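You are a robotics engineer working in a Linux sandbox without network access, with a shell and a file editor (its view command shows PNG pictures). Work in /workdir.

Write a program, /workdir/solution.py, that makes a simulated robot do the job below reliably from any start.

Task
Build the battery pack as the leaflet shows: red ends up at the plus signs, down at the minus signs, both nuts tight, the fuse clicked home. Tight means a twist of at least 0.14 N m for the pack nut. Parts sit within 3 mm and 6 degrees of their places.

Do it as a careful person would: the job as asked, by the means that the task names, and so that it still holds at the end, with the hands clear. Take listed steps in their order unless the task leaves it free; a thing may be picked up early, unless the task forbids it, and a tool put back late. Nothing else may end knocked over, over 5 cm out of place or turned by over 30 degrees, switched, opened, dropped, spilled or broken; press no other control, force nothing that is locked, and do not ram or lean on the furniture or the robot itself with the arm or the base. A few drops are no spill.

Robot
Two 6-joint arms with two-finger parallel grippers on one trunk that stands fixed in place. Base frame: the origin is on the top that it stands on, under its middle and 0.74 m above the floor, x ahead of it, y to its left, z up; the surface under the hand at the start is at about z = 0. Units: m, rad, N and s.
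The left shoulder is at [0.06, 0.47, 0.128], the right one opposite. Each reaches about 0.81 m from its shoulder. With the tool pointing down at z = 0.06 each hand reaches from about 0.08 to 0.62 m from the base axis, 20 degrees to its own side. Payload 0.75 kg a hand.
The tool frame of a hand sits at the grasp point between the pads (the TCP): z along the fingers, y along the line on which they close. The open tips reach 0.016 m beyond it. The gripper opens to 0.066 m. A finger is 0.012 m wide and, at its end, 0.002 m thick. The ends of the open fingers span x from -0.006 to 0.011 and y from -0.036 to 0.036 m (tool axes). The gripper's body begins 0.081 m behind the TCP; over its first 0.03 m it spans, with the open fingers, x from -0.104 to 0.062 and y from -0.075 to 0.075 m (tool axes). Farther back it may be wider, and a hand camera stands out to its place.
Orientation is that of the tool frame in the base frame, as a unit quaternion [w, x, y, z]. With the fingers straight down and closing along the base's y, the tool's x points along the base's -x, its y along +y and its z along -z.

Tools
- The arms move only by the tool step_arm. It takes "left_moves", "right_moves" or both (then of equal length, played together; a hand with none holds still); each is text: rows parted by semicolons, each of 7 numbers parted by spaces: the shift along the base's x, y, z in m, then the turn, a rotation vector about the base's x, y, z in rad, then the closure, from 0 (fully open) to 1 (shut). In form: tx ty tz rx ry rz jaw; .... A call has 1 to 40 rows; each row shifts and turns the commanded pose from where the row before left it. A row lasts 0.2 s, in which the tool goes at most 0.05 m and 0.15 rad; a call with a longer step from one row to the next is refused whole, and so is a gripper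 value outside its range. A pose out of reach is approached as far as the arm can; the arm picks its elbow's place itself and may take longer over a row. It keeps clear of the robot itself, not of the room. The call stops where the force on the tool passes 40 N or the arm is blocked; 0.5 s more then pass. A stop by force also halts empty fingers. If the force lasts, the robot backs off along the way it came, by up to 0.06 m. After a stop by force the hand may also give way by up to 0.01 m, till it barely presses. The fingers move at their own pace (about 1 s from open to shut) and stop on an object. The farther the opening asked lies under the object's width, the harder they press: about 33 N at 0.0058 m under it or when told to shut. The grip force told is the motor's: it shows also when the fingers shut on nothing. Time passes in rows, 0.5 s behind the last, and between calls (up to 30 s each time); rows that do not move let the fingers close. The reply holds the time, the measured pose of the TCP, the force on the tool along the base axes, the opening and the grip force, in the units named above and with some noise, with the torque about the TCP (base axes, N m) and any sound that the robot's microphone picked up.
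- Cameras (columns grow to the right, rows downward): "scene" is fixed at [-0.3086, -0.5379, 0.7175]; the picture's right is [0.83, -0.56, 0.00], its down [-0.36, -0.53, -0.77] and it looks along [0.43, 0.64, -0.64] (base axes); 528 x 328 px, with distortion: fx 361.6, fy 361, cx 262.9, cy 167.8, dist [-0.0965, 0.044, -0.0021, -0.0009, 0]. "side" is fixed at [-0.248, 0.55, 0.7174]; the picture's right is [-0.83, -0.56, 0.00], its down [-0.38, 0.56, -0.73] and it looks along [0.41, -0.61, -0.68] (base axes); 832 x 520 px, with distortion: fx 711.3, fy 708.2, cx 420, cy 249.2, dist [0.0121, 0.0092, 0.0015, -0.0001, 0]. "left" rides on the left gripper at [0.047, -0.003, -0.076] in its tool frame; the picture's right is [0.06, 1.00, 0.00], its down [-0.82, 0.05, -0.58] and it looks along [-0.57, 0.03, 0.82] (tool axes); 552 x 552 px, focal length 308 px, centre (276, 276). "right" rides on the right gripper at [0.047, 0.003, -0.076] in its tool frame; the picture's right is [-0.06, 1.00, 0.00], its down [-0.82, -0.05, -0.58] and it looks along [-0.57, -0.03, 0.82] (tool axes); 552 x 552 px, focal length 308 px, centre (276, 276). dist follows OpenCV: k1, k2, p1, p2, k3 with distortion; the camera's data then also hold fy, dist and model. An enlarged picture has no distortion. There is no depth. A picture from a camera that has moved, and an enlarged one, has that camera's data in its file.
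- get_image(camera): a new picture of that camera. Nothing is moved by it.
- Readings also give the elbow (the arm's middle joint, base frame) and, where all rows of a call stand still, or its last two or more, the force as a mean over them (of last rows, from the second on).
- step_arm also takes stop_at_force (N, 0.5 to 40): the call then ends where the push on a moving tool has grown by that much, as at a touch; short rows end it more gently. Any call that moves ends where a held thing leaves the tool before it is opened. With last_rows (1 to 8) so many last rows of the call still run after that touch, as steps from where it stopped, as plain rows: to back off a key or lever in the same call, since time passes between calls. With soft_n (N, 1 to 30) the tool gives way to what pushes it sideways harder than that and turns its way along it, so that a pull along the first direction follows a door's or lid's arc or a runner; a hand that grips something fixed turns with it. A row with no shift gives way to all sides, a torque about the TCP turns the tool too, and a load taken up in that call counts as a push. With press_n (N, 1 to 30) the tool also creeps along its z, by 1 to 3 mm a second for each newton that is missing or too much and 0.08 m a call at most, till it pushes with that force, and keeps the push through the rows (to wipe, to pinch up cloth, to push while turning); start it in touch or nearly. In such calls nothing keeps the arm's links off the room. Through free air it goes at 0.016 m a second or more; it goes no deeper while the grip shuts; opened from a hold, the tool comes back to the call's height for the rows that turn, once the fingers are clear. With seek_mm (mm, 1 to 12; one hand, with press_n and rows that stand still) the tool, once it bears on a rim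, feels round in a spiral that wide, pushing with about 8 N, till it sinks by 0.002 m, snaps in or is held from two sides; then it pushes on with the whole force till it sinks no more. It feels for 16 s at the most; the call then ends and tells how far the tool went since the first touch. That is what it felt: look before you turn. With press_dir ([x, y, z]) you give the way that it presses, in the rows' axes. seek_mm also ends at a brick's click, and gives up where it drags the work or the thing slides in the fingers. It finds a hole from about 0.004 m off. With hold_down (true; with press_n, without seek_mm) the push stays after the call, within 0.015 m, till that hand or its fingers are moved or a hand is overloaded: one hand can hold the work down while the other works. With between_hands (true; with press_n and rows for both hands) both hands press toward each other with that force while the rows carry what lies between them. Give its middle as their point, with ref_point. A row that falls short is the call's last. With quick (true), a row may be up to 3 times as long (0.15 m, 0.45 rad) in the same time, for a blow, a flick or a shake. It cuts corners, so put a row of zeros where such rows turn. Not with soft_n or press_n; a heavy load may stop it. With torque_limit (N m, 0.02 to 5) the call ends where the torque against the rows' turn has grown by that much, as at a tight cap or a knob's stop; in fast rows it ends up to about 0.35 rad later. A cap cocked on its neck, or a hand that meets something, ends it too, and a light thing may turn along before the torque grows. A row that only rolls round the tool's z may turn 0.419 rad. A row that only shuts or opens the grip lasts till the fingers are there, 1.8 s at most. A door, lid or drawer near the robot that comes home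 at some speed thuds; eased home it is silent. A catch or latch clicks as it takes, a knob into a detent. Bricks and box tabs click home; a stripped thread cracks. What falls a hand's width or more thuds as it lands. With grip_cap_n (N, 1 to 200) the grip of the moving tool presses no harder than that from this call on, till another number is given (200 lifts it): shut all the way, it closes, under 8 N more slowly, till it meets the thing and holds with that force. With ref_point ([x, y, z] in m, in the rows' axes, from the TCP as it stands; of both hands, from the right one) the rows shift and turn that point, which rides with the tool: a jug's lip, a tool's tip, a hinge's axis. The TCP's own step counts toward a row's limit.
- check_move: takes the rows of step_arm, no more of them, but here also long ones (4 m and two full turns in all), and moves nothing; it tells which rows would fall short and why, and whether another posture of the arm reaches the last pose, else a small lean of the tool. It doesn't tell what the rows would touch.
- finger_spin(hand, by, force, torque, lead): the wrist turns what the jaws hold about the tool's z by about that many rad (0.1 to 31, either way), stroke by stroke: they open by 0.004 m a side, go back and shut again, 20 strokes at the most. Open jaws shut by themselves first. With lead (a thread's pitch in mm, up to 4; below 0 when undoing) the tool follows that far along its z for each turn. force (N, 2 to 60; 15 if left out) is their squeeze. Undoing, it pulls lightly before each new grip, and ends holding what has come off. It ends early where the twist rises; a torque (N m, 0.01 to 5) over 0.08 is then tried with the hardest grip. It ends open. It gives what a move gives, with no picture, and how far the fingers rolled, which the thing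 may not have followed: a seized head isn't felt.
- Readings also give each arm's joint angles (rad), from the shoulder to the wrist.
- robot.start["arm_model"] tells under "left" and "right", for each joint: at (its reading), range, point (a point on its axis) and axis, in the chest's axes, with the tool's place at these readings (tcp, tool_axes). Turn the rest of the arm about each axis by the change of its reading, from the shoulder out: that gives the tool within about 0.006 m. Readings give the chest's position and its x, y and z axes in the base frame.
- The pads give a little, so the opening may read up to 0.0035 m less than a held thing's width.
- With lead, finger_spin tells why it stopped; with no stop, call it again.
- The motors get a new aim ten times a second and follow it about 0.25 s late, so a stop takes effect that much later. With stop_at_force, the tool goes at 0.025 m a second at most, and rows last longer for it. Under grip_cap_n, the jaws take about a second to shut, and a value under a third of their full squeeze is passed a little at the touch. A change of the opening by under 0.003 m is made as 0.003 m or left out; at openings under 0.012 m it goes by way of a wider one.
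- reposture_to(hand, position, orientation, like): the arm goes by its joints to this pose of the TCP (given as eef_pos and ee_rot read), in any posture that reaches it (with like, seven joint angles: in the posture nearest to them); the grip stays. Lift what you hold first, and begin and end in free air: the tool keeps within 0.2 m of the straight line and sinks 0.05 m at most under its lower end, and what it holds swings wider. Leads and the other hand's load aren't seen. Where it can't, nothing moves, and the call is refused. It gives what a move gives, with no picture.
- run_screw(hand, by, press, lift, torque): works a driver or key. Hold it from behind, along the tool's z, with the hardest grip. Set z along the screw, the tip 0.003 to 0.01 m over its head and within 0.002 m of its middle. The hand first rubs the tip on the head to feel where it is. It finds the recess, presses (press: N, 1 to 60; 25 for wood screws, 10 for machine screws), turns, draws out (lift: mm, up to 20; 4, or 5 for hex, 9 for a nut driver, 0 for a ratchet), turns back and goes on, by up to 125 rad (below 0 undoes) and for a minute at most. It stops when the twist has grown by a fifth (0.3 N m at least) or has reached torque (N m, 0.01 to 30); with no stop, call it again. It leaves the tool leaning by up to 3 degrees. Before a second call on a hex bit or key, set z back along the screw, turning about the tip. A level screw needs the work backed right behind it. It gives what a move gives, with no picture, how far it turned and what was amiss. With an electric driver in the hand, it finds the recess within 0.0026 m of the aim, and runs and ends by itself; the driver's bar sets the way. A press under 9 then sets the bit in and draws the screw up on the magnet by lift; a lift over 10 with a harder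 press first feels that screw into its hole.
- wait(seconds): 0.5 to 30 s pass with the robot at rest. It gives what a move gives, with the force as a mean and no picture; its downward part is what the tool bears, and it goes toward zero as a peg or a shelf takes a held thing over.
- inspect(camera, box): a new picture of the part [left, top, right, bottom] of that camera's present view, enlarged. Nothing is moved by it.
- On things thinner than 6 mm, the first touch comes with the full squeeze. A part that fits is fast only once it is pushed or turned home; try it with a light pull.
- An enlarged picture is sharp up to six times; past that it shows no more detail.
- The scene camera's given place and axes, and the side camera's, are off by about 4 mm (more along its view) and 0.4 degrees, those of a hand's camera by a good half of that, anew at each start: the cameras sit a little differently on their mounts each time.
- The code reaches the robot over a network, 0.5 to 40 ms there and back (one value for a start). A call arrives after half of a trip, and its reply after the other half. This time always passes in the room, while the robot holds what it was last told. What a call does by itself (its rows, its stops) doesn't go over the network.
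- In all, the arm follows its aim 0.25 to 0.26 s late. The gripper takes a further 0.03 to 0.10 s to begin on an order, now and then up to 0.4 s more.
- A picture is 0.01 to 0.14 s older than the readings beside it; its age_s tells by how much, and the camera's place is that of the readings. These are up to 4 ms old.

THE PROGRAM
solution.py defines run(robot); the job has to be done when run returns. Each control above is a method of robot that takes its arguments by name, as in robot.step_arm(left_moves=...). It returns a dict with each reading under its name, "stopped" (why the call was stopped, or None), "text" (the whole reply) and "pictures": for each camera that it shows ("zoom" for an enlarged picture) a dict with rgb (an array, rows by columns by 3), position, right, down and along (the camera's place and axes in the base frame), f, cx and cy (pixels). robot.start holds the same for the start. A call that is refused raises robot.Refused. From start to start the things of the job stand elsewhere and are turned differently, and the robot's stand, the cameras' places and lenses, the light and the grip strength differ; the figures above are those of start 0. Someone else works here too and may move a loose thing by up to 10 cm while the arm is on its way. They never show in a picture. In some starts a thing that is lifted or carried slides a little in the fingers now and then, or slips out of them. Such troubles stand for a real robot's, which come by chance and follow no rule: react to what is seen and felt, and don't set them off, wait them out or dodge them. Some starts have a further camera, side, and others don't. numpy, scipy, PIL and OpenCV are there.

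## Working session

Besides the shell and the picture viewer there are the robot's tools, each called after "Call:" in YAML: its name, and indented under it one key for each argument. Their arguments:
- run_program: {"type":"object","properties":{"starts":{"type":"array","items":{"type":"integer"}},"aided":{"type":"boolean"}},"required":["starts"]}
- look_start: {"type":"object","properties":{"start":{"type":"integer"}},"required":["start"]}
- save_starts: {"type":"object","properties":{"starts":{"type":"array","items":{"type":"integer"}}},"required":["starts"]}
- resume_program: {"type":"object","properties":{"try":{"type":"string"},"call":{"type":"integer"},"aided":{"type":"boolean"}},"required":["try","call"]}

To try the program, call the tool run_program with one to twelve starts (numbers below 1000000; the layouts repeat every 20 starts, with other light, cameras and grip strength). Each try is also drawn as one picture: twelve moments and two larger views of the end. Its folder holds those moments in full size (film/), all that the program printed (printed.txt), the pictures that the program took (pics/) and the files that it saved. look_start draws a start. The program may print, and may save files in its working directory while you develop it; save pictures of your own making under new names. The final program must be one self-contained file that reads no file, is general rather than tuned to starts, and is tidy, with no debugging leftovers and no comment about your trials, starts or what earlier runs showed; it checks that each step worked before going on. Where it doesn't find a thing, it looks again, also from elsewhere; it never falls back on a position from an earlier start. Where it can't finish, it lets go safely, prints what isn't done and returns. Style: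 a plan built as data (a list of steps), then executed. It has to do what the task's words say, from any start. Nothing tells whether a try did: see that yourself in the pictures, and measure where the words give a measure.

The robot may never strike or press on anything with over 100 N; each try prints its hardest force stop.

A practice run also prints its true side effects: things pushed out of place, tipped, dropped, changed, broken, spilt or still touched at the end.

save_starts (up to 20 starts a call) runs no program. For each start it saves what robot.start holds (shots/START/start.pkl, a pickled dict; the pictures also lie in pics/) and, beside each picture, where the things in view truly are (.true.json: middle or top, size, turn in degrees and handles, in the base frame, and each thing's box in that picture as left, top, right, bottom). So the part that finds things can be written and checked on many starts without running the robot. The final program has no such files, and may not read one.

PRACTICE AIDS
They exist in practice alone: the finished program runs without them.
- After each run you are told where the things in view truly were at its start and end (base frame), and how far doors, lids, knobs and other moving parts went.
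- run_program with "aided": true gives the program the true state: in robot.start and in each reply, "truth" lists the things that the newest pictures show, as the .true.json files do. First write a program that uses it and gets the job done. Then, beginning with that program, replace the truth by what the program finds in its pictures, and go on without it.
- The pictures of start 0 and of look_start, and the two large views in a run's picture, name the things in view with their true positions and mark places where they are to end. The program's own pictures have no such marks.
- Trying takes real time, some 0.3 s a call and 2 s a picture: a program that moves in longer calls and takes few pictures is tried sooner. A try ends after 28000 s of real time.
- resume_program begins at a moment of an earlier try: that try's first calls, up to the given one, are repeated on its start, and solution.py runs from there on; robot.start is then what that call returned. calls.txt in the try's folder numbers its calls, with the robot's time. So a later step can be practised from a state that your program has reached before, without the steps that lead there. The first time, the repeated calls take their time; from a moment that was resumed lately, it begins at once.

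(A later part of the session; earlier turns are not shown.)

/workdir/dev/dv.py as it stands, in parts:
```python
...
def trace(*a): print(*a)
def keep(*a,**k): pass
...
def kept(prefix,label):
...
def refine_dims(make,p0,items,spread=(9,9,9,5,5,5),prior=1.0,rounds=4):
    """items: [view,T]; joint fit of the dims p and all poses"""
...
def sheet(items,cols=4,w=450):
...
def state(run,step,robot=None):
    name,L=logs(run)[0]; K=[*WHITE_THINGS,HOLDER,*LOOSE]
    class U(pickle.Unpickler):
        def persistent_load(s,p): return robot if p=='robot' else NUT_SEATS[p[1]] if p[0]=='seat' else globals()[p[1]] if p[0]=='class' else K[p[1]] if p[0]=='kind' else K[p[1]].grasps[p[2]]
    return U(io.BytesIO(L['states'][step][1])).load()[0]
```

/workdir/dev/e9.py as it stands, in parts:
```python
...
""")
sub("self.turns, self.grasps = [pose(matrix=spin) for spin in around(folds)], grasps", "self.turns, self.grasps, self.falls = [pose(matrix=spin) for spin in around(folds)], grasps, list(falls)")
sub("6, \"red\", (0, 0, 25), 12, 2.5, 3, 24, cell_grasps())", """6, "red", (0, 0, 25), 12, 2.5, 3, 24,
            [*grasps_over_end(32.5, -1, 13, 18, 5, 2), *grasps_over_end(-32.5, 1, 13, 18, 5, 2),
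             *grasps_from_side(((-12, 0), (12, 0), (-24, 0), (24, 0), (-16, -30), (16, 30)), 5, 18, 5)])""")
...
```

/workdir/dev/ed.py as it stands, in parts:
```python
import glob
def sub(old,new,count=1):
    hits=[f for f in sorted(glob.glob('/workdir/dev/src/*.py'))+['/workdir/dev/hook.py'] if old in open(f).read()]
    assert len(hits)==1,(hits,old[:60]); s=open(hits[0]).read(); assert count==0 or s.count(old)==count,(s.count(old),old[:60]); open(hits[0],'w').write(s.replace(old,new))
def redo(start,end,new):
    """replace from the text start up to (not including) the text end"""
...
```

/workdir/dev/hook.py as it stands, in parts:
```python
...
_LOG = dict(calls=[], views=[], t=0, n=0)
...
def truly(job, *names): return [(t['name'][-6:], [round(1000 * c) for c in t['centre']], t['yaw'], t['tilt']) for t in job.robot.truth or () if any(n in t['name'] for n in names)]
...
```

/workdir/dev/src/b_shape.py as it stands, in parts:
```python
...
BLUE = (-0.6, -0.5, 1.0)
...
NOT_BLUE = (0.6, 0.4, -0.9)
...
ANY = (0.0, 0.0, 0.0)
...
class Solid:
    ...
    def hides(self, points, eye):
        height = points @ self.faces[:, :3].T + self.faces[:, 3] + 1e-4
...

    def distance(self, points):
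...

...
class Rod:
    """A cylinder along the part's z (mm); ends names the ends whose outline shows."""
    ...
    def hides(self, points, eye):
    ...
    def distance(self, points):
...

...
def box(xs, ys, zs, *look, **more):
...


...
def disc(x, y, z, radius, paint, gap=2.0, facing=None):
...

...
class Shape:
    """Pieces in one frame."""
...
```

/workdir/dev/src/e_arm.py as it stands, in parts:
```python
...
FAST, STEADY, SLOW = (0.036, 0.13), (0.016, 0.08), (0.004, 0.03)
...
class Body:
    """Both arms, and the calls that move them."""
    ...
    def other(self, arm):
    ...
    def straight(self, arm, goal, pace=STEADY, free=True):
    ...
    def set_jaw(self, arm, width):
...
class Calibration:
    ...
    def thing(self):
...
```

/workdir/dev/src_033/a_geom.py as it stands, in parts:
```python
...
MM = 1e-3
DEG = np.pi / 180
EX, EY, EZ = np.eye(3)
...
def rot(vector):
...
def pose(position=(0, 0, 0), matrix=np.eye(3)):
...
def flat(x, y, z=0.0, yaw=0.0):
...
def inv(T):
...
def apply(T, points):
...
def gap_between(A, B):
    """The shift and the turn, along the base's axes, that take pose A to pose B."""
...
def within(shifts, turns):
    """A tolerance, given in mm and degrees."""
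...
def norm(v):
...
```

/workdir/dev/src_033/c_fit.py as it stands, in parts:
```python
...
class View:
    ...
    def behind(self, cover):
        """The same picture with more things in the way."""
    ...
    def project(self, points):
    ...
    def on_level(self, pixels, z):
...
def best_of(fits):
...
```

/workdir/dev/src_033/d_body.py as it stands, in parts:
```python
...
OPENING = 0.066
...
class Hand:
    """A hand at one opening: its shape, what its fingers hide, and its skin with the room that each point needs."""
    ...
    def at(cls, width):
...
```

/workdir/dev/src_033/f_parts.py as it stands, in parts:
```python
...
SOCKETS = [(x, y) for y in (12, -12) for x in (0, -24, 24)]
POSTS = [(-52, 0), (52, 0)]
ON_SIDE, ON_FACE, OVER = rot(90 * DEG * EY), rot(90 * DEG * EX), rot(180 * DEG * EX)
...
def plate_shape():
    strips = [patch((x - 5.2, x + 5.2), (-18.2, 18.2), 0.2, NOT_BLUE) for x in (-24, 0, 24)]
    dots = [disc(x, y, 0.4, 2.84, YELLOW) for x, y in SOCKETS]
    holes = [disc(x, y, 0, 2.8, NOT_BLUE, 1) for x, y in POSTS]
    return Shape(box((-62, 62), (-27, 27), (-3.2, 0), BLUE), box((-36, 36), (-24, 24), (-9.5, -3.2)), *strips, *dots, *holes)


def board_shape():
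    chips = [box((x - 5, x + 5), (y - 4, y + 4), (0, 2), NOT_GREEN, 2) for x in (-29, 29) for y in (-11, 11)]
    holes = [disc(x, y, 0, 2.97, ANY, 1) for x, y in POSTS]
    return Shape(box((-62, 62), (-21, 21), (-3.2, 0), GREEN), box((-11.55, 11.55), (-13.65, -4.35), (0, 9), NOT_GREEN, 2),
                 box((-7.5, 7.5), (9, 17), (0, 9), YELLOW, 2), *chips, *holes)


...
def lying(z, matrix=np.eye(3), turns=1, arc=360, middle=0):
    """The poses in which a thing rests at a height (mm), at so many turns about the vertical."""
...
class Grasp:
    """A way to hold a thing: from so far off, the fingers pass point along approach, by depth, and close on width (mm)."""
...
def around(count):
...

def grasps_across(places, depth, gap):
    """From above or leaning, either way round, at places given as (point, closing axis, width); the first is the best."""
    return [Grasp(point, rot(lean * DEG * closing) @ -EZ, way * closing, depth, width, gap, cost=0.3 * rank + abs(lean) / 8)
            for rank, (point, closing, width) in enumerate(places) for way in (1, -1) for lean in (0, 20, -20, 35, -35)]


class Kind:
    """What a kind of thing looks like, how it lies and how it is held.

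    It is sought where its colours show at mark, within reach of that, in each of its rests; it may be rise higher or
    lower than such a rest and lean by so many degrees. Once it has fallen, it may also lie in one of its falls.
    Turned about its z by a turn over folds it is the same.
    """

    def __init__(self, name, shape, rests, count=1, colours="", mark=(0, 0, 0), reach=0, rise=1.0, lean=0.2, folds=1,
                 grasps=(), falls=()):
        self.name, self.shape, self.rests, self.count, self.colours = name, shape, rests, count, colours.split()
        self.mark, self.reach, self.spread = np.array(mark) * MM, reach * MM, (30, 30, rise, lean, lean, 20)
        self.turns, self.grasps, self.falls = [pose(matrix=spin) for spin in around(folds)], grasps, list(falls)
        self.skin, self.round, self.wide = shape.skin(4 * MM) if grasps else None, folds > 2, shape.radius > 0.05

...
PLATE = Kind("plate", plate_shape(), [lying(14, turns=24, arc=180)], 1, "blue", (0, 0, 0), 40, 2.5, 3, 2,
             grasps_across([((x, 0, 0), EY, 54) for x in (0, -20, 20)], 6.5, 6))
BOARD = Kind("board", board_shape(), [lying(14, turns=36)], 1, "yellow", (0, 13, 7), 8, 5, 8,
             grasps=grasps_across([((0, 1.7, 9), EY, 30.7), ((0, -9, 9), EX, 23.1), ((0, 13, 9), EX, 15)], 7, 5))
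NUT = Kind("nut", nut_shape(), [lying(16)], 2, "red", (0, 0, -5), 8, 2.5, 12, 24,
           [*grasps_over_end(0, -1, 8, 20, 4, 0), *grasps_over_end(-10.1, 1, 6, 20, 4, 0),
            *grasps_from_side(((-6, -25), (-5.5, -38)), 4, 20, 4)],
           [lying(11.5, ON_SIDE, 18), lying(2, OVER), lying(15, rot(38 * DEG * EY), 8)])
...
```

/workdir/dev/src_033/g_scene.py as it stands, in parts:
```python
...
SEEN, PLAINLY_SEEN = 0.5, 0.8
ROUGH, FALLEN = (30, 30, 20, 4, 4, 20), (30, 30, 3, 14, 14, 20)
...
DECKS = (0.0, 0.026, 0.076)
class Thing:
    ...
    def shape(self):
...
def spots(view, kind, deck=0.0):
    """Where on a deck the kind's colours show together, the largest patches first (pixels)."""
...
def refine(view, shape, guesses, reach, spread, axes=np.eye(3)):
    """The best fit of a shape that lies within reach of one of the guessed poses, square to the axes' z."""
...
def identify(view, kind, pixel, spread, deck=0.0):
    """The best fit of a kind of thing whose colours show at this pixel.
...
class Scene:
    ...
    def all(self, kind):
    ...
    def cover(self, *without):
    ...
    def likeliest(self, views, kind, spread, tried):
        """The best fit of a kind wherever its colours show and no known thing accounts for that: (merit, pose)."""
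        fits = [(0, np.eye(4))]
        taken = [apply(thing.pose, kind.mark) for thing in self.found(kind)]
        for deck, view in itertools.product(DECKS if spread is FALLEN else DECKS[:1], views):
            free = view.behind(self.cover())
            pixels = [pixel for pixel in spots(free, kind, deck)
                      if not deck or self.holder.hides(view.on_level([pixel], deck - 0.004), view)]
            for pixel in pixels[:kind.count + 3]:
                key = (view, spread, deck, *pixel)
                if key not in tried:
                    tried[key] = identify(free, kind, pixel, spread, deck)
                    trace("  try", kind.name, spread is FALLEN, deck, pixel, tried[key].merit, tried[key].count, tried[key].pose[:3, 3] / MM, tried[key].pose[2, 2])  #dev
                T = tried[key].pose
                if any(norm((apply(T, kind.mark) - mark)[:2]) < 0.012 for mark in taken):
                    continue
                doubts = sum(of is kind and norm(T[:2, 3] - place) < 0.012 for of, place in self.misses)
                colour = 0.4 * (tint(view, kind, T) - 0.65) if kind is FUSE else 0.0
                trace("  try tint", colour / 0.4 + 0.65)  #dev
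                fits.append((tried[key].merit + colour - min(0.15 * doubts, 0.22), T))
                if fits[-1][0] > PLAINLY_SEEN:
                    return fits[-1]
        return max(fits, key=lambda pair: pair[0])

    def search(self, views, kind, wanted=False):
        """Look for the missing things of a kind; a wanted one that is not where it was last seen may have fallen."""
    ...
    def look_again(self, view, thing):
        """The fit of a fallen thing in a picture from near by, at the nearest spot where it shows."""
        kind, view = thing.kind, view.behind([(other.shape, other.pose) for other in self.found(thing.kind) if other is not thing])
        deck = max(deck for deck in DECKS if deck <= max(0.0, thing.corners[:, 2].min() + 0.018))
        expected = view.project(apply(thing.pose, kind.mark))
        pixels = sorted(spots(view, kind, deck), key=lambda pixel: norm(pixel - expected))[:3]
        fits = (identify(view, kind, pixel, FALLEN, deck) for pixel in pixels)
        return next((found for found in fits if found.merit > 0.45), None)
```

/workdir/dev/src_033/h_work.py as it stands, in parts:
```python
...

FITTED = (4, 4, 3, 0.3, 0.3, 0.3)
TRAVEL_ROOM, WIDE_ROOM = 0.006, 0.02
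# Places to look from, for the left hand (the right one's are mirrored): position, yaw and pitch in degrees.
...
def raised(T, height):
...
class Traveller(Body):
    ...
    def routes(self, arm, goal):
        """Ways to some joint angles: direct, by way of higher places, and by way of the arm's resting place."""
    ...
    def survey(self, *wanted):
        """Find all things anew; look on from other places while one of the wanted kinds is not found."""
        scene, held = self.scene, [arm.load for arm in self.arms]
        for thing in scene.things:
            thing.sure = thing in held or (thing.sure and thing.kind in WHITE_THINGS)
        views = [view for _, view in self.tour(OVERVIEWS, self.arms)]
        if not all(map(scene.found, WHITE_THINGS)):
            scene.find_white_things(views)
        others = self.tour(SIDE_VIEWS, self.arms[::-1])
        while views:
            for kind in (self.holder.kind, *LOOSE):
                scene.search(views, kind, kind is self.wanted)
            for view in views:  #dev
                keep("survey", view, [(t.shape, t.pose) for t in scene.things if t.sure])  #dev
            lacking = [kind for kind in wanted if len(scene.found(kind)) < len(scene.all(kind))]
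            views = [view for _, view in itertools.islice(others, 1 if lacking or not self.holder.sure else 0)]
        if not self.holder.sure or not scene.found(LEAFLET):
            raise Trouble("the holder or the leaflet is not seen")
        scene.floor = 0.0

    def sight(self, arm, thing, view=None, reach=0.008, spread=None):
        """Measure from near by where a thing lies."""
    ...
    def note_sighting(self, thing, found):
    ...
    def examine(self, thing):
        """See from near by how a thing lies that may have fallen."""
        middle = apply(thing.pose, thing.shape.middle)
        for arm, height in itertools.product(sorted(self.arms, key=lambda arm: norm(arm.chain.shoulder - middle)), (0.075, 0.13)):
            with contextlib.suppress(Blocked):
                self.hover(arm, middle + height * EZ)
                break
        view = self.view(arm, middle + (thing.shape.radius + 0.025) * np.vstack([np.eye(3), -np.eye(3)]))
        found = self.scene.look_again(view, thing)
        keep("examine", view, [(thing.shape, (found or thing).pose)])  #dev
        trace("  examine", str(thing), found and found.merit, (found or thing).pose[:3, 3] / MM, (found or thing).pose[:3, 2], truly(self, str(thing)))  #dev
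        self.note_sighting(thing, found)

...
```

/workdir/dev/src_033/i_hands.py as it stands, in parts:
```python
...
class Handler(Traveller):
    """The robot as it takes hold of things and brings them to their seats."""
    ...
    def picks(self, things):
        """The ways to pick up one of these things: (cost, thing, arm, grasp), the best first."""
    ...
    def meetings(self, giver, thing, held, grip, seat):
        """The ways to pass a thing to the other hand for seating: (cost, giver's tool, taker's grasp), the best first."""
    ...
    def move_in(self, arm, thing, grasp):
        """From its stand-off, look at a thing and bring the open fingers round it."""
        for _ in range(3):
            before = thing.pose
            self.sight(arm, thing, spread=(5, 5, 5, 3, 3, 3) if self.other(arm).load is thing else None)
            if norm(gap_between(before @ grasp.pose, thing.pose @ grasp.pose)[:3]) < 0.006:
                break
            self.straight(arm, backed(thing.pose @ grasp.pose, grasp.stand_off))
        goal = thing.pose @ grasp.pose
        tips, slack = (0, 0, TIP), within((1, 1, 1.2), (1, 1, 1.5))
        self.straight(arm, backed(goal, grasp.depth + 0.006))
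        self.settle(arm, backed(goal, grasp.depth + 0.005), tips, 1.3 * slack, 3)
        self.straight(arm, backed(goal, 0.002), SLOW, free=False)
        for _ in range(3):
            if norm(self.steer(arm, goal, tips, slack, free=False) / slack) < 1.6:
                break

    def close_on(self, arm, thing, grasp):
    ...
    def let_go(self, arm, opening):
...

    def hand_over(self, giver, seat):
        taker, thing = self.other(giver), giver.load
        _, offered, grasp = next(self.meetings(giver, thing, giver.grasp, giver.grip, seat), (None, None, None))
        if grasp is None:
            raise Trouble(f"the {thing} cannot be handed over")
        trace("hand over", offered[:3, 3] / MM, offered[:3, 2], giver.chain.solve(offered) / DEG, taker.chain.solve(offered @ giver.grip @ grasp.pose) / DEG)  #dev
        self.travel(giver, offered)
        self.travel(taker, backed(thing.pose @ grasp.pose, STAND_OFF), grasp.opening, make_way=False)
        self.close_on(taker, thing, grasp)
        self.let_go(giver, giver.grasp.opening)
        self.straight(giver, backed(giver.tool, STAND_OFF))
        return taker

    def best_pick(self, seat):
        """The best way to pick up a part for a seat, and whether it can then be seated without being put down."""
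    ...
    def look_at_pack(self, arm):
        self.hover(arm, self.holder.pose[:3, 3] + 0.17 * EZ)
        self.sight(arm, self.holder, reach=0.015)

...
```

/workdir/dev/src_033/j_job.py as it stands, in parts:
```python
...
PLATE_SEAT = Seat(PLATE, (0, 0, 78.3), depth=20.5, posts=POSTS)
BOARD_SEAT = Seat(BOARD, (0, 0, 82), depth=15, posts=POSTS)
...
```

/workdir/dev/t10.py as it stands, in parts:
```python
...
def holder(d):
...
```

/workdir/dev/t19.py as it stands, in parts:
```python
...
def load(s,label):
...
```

View /workdir/dev/t.png

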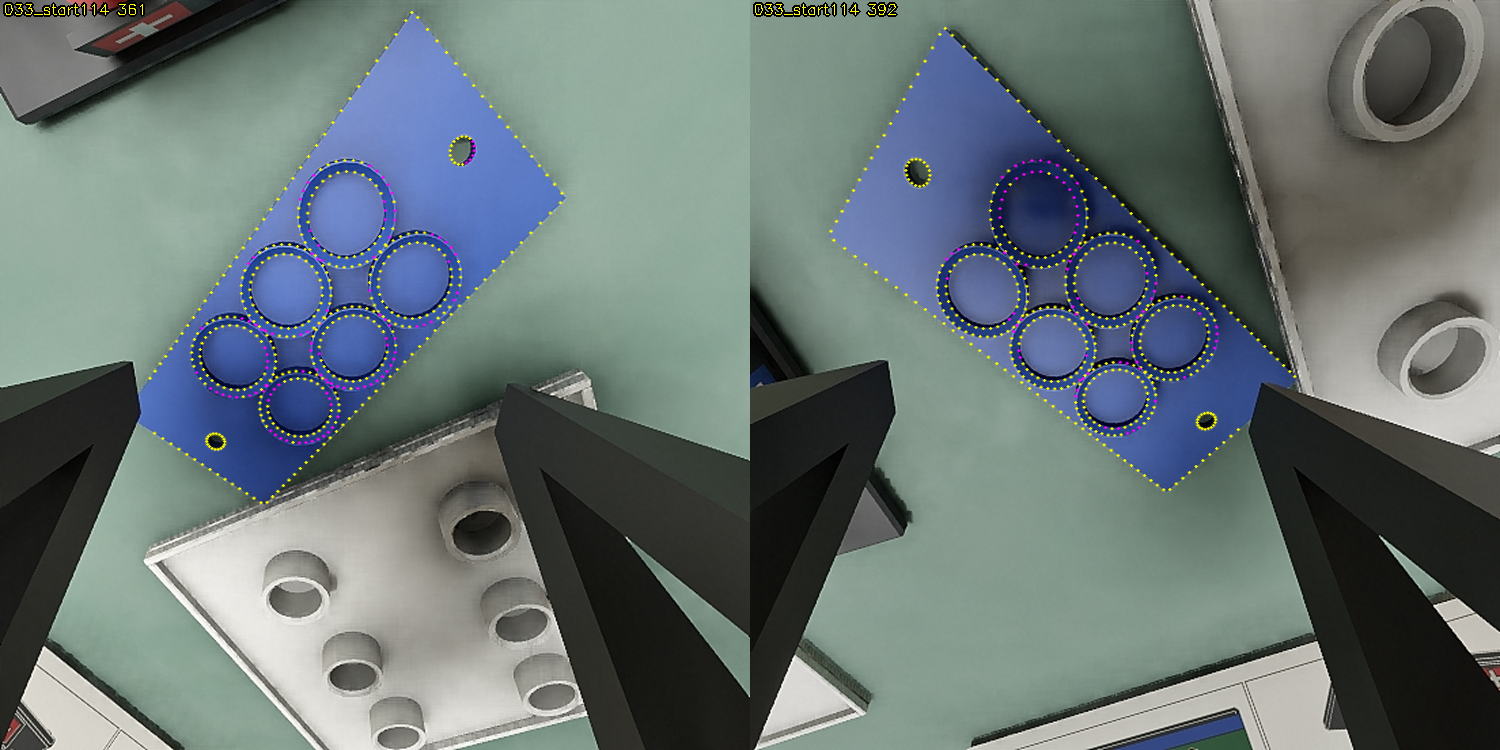

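```bash
cd /workdir; python - <<'E'
import json,glob
f=sorted(glob.glob('shots/0/**/*.true.json',recursive=True))[0]
d=json.load(open(f)); d=d if isinstance(d,list) else d.get('things',d)
for t in d:
    if any(k in t['name'] for k in('plate','board')): print(t)
E
cd dev; python - <<'E'
from dv import *
V=[v for v in kept('033_start114','examine') if v.n>350]
im=V[0].rgb.astype(np.uint8)[:,:,::-1]; print(im.shape); k=im.shape[0]/750
c=im[int(140*k):int(460*k),int(170*k):int(490*k)]; cv2.imwrite('t.png',cv2.resize(c,(900,900),interpolation=cv2.INTER_CUBIC))
E
```

```text
{'name': 'contact plate', 'centre': [0.201, -0.2, 0.009], 'size': [0.124, 0.054, 0.01], 'yaw': -92.0, 'tilt': 0, 'foot_top_z': [0.004, 0.014]}
{'name': 'protection board', 'centre': [0.127, -0.27, 0.016], 'size': [0.124, 0.042, 0.013], 'yaw': 112.0, 'tilt': 8, 'foot_top_z': [0.001, 0.031]}
(552, 552, 3)
```

View /workdir/dev/t.png

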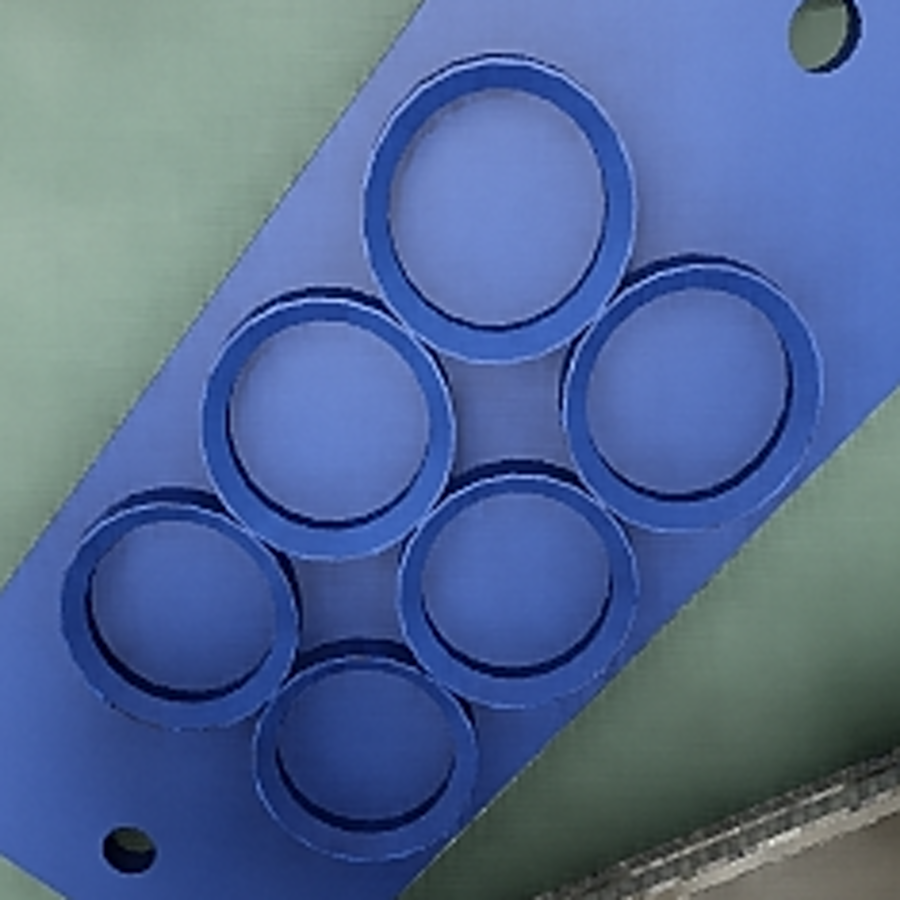

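```bash
cd /workdir/dev; cat > t81.py <<'E'
from dv import *
V=[v for v in kept('033_start114','examine') if v.n>350]
def make(r,ri,z,zi):
    cups=[disc(x,y,-h,q,ANY,2,-EZ) for x,y in SOCKETS for q,h in ((r,z),(ri,zi))]
    return Shape(box((-62,62),(-27,27),(-3.2,0),BLUE),*cups,*[disc(x,y,-3.2,2.85,NOT_BLUE,1,-EZ) for x,y in POSTS])
items=[]; p0=(11.9,9.5,9.2,5.5)
for v in V[:6]:
    f=refine(v,make(*p0),[v.T],0.005,(5,5,5,4,4,4)); print(f.share,f.count,f.pose[:3,3]/MM,f.pose[:3,2]); items.append((v,f.pose))
p,items=refine_dims(make,p0,items)
print([T[2,3]/MM for v,T in items])
E
python t81.py
```

```text
0.7581818181818182 417 [223.68 121.95   1.07] [ 0.01 -0.01 -1.  ]
0.7934782608695652 438 [223.79 122.29  -0.47] [-0.01 -0.03 -1.  ]
0.7876588021778584 434 [223.9  122.26  -0.29] [-0.01 -0.03 -1.  ]
0.7873873873873873 437 [223.8  122.3    0.31] [ 0.01 -0.01 -1.  ]
0.7535971223021583 419 [223.59 122.26   0.81] [ 0.01 -0.   -1.  ]
0.7495495495495496 416 [223.7  122.63   0.71] [ 0.01 -0.01 -1.  ]
[11.88  9.41  8.46  5.13] sd [0.03 0.03 0.23 0.23] share 0.766
[11.88  9.34  7.88  4.58] sd [0.03 0.03 0.2  0.22] share 0.817
[11.88  9.31  7.6   4.26] sd [0.03 0.03 0.18 0.19] share 0.852
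[11.88  9.31  7.52  4.17] sd [0.03 0.03 0.18 0.18] share 0.852
[np.float64(0.9932484533866817), np.float64(0.9180376795250942), np.float64(1.1385123888878756), np.float64(1.1843583859305307), np.float64(1.2362548741312676), np.float64(1.259524643670315)]
```

```bash
cd /workdir/dev; python - <<'E'
from ed import *
sub('''    holes = [disc(x, y, 0, 2.8, NOT_BLUE, 1) for x, y in POSTS]
    return Shape(box((-62, 62), (-27, 27), (-3.2, 0), BLUE), box((-36, 36), (-24, 24), (-9.5, -3.2)), *strips, *dots, *holes)
''','''    holes = [disc(x, y, z, 2.8, NOT_BLUE, 1) for x, y in POSTS for z in (0, -3.2)]
    cups = [piece for x, y in SOCKETS for piece in (Rod(x, y, (-8.2, -3.2), 11.9), disc(x, y, -8.2, 11.9, ANY, 4, -EZ))]
    return Shape(box((-62, 62), (-27, 27), (-3.2, 0), BLUE), *cups, *strips, *dots, *holes)
''') if 0 else None
sub('''    holes = [disc(x, y, 0, 2.8, NOT_BLUE, 1) for x, y in POSTS]
    return Shape(box((-62, 62), (-27, 27), (-3.2, 0), BLUE), box((-36, 36), (-24, 24), (-9.5, -3.2)), *strips, *dots, *holes)
''','''    holes = [disc(x, y, z, 2.8, NOT_BLUE, 1) for x, y in POSTS for z in (0, -3.2)]
    cups = [box((-36, 36), (-24, 24), (-9.5, -3.2)), *(disc(x, y, -9.5, 11.9, ANY, 3, -EZ) for x, y in SOCKETS)]
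    return Shape(box((-62, 62), (-27, 27), (-3.2, 0), BLUE), *cups, *strips, *dots, *holes)
''')
sub('''    holes = [disc(x, y, 0, 2.97, ANY, 1) for x, y in POSTS]''','''    holes = [disc(x, y, z, 2.97, ANY, 1) for x, y in POSTS for z in (0, -3.2)]''')
sub('''def grasps_across(places, depth, gap):
    """From above or leaning, either way round, at places given as (point, closing axis, width); the first is the best."""
    return [Grasp(point, rot(lean * DEG * closing) @ -EZ, way * closing, depth, width, gap, cost=0.3 * rank + abs(lean) / 8)
''','''def grasps_across(places, depth, gap, approach=-EZ):
    """Square or leaning, either way round, at places given as (point, closing axis, width); the first is the best."""
    return [Grasp(point, rot(lean * DEG * closing) @ approach, way * closing, depth, width, gap, cost=0.3 * rank + abs(lean) / 8)
''')
sub('''    lower than such a rest and lean by so many degrees. Once it has fallen, it may also lie in one of its falls.
''','''    lower than such a rest and lean by so many degrees. Once it has fallen, it may also lie in one of its falls, or
    show one of its backs, which are kinds with other colours.
''')
sub('''                 grasps=(), falls=()):''','''                 grasps=(), falls=(), backs=()):''')
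sub('''        self.turns, self.grasps, self.falls = [pose(matrix=spin) for spin in around(folds)], grasps, list(falls)
''','''        self.turns, self.grasps = [pose(matrix=spin) for spin in around(folds)], grasps
        self.falls, self.backs = list(falls), list(backs)
''')
sub('''             grasps_across([((x, 0, 0), EY, 54) for x in (0, -20, 20)], 6.5, 6))
''','''             grasps_across([((x, 0, 0), EY, 54) for x in (0, -20, 20)], 6.5, 6)
             + grasps_across([((x, 0, -9.3), EY, 47.8) for x in (0, -24, 24)], 4.5, 5, EZ), [lying(2, OVER, 24, 180)])
''')
sub('''             grasps=grasps_across([((0, 1.7, 9), EY, 30.7), ((0, -9, 9), EX, 23.1), ((0, 13, 9), EX, 15)], 7, 5))
''','''             grasps=grasps_across([((0, 1.7, 9), EY, 30.7), ((0, -9, 9), EX, 23.1), ((0, 13, 9), EX, 15)], 7, 5)
             + grasps_across([((x, 0, -3.2), EY, 42) for x in (-25, 25)], 6, 6, EZ),
             backs=[Kind("board", board_shape(), [lying(11, OVER, 24, 180)], 1, "green", (0, 0, -3), 30)])
''')
sub('''        for deck, view in itertools.product(DECKS if spread is FALLEN else DECKS[:1], views):
            free = view.behind(self.cover())
            pixels = [pixel for pixel in spots(free, kind, deck)
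                      if not deck or self.holder.hides(view.on_level([pixel], deck - 0.004), view)]
            for pixel in pixels[:kind.count + 3]:
                key = (view, spread, deck, *pixel)
                if key not in tried:
                    tried[key] = identify(free, kind, pixel, spread, deck)
''','''        looks, decks = ([kind, *kind.backs], DECKS) if spread is FALLEN else ([kind], DECKS[:1])
        for look, deck, view in itertools.product(looks, decks, views):
            free = view.behind(self.cover())
            pixels = [pixel for pixel in spots(free, look, deck)
                      if not deck or self.holder.hides(view.on_level([pixel], deck - 0.004), view)]
            for pixel in pixels[:kind.count + 3]:
                key = (look, view, spread, deck, *pixel)
                if key not in tried:
                    tried[key] = identify(free, look, pixel, spread, deck)
''')
redo('''        expected = view.project(apply(thing.pose, kind.mark))''',None,'''        sightings = []
        for look in (kind, *kind.backs):
            expected = view.project(apply(thing.pose, look.mark))
            pixels = sorted(spots(view, look, deck), key=lambda pixel: norm(pixel - expected))[:3]
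            fits = (identify(view, look, pixel, FALLEN, deck) for pixel in pixels)
            sightings += itertools.islice((found for found in fits if found.merit > 0.45), 1)
        return max(sightings, key=lambda found: found.evidence, default=None)
''')
sub('''        for arm, height in itertools.product(sorted(self.arms, key=lambda arm: norm(arm.chain.shoulder - middle)), (0.075, 0.13)):
''','''        heights = (0.12, 0.16) if thing.kind.wide else (0.075, 0.13)
        for arm, height in itertools.product(sorted(self.arms, key=lambda arm: norm(arm.chain.shoulder - middle)), heights):
''')
sub('''        self.close_on(taker, thing, grasp)
        self.let_go(giver''','''        self.close_on(taker, thing, self.tell_ends(taker, thing, grasp) if thing.kind.wide else grasp)
        self.let_go(giver''')
sub('''    def hand_over(self, giver, seat):''','''    def tell_ends(self, arm, thing, grasp):
        """See from its face which way round a flat part is, as its back does not tell; returns the grasp that is then at hand."""
        view, tool = self.view(arm, thing.corners), thing.pose @ grasp.pose
        found = best_of(refine(view, thing.shape, [thing.pose @ flat(0, 0, 0, turn + off * DEG) for off in (0, -4, 4)],
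                               0.012, OFFERED, thing.pose[:3, :3]) for turn in (0, np.pi))
        trace("  ends", found.share, found.count, gap_between(thing.pose, found.pose) * np.repeat([1e3, 57.3], 3))  #dev
        keep("ends", view, [(thing.shape, found.pose)])  #dev
        if found.merit > SEEN:
            self.note_sighting(thing, found)
        return min(thing.kind.grasps, key=lambda other: norm(gap_between(tool, thing.pose @ other.pose) / within((10,) * 3, (10,) * 3)))

    def hand_over(self, giver, seat):''')
sub('''spread=(5, 5, 5, 3, 3, 3) if self.other(arm).load is thing else None)''','''spread=OFFERED if self.other(arm).load is thing else None)''')
sub('''FITTED = (4, 4, 3, 0.3, 0.3, 0.3)
''','''FITTED, OFFERED = (4, 4, 3, 0.3, 0.3, 0.3), (5, 5, 5, 3, 3, 3)
''')
sub('''        self.sight(arm, self.holder, reach=0.015)''','''        self.sight(arm, self.holder, reach=0.02)''')
E
grep -n "def within" -A4 src/a_geom.py; grep -n "def gap_between" -A5 src/a_geom.py
cat > t82.py <<'E'
from dv import *
import dv,time
dv.trace=lambda *a: None
items=[]
for run,step,kind,n in (('033_start114',9,PLATE,355),('030_start35',10,BOARD,387)):
    J=state(run,step); S=J.scene; V=[v for v in kept(run,'survey') if v.n==n]
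    for t in S.things: t.kind.__dict__.setdefault('backs',[])
    th=S.all(kind)[0]; th.sure=False; th.fallen=True; S.holder.sure=False; t0=time.process_time()
    S.search(V,S.holder.kind); S.search(V,kind,True)
    print(run,th.sure,getattr(th,'merit',0),th.pose[:3,3]/MM,th.pose[:3,2],time.process_time()-t0)
    items+=[(v,[(th.shape,th.pose)]) for v in V]
    for v in [v for v in kept(run,'examine') if v.n>n][:3]:
        f=S.look_again(v,th); print('  near',f and (f.merit,f.pose[:3,3]/MM,f.pose[:3,2]))
    if f: th.pose=f.pose
    J.mishaps=1; t0=time.process_time()
    P=J.picks([th]); print([(round(c,1),a.side,(g.pose[:3,3]/MM).round()) for c,_,a,g in P[:6]])
    seat=PLATE_SEAT if kind is PLATE else BOARD_SEAT
    (t,arm,g),ok=J.best_pick(seat); print(arm.side,g.pose[:3,3]/MM,ok,time.process_time()-t0)
    for k,(c,off,gr) in zip(range(3),J.meetings(arm,th,g,inv(g.pose),seat)): print('   meet',round(c,2),off[:3,3]/MM,off[:3,2],gr.pose[:3,3]/MM,gr.width/MM, Hand.at(g.width).shape.distance(apply(inv(g.pose)@gr.pose,Hand.at(gr.opening).skin)).min()/MM)
sheet(items,4,400)
E
python t82.py
```

```text
56:def within(shifts, turns):
57-    """A tolerance, given in mm and degrees."""
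58-    return np.r_[np.array(shifts) * MM, np.array(turns) * DEG]
59-
60-
51:def gap_between(A, B):
52-    """The shift and the turn, along the base's axes, that take pose A to pose B."""
53-    return np.r_[B[:3, 3] - A[:3, 3], rotvec(B[:3, :3] @ A[:3, :3].T)]
54-
55-
56-def within(shifts, turns):
033_start114 True 0.9129198300480601 [222.94 121.78   0.38] [ 0.01 -0.06 -1.  ] 11.704097637
  near (0.7693329680865635, array([223.59, 121.9 ,   0.71]), array([ 0.01,  0.01, -1.  ]))
  near (0.7533965222942312, array([223.74, 122.38,   0.74]), array([ 0.01, -0.01, -1.  ]))
  near (0.7901470510166163, array([223.84, 122.37,   0.93]), array([ 0.01, -0.01, -1.  ]))
[(np.float64(0.5), 'left', array([  3.,   0., -21.])), (np.float64(0.6), 'left', array([ -3.,   0., -21.])), (np.float64(1.2), 'left', array([ 27.,   0., -21.])), (np.float64(1.3), 'left', array([ 21.,   0., -21.])), (np.float64(3.0), 'left', array([  7.,   0., -19.])), (np.float64(3.3), 'left', array([  1.,   0., -21.]))]
left [  3.4   0.  -20.8] True 3.716033600000003
   meet 1.95 [204.14  10.3  155.86] [-0. -1.  0.] [-16.6   0.    9.5] 54.0 7.662106787115383
   meet 2.01 [270.   10.3 170. ] [-0. -1.  0.] [-16.6   0.    9.5] 54.0 7.662106787115383
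   meet 2.02 [190.   10.3 150. ] [-0. -1.  0.] [-16.6   0.    9.5] 54.0 7.662106787115383
030_start35 True 0.8861220043572984 [244.95 -98.52  10.68] [ 0.01 -0.2  -0.98] 33.933137118000005
[(np.float64(4.0), 'left', array([-28.,   0., -13.])), (np.float64(4.1), 'left', array([-22.,   0., -13.])), (np.float64(4.2), 'left', array([ 28.,   0., -13.])), (np.float64(4.3), 'left', array([ 22.,   0., -13.]))]
left [-28.4   0.  -13.2] True 3.5327099380000107
   meet 1.55 [251.7  11.2 145. ] [-0. -1.  0.] [-3.4  1.7 18. ] 30.7 11.548789153499992
   meet 1.6 [191.7  11.2 145. ] [-0. -1.  0.] [-3.4  1.7 18. ] 30.7 11.548789153499992
   meet 1.63 [208.88  11.2  153.52] [-0. -1.  0.] [-3.4  1.7 18. ] 30.7 11.548789153499992
```

```bash
cd /workdir/dev; cat > x_slip2.py <<'E'
# forced slips: the plate and the board each fall twice, somewhere along the way to their seat
_follow0, _pick0 = Body.follow, Handler.pick
def _todo(self):
    if 'todo' not in _LOG:
        _LOG['todo'] = dict(rng=np.random.default_rng(int(abs(self.robot.start['left_eef_pos'][0]) * 1e6) + 5), plate=2, board=2, count=0)
    return _LOG['todo']
def _pick(self, thing, arm, grasp):
    todo = _todo(self); todo['count'] = 0
    _pick0(self, thing, arm, grasp)
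    if todo.get(str(thing), 0) > 0 and grasp.pose[2, 2] < 0:
        todo['count'] = int(todo['rng'].choice([1, 1, 2, 2, 2, 3]))
def _follow(self, routes, pace=FAST, free=True):
    todo = _todo(self)
    for arm, route in routes.items():
        if arm.load and todo['count'] > 0:
            todo['count'] -= 1
            if todo['count'] == 0:
                thing, grasp = arm.load, arm.grasp; todo[str(thing)] -= 1
                stops = [(i, j) for i, path in enumerate(route) for j in range(1, len(path))]
                i, j = stops[int(len(stops) * todo['rng'].uniform(0.3, 0.999))]
                _follow0(self, {arm: list(route[:i]) + [list(route[i][:j + 1])]}, pace, free)
                trace('FORCED SLIP', str(thing), thing.pose[:3, 3] / MM, 'in holder', (inv(self.holder.pose) @ thing.pose)[:3, 3] / MM)
                arm.load = None; self.set_jaw(arm, min(OPENING, grasp.width + 0.012)); arm.load = thing
                self.straight(arm, raised(arm.tool, 0.02)); self.set_jaw(arm, 0)
    return _follow0(self, routes, pace, free)
Handler.pick, Body.follow = _pick, _follow
E
python - <<'E'
from ed import *
sub('''            views = [view for _, view in itertools.islice(others''','''            if self.wanted: trace("  surveyed", [(t.sure, t.pose[:3, 3] / MM, t.pose[:3, 2]) for t in scene.all(self.wanted) if t.pose is not None][:2], truly(self, self.wanted.name))  #dev
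            views = [view for _, view in itertools.islice(others''')
E
python build.py x_slip2.py last=11
```

```text
2379 lines
```

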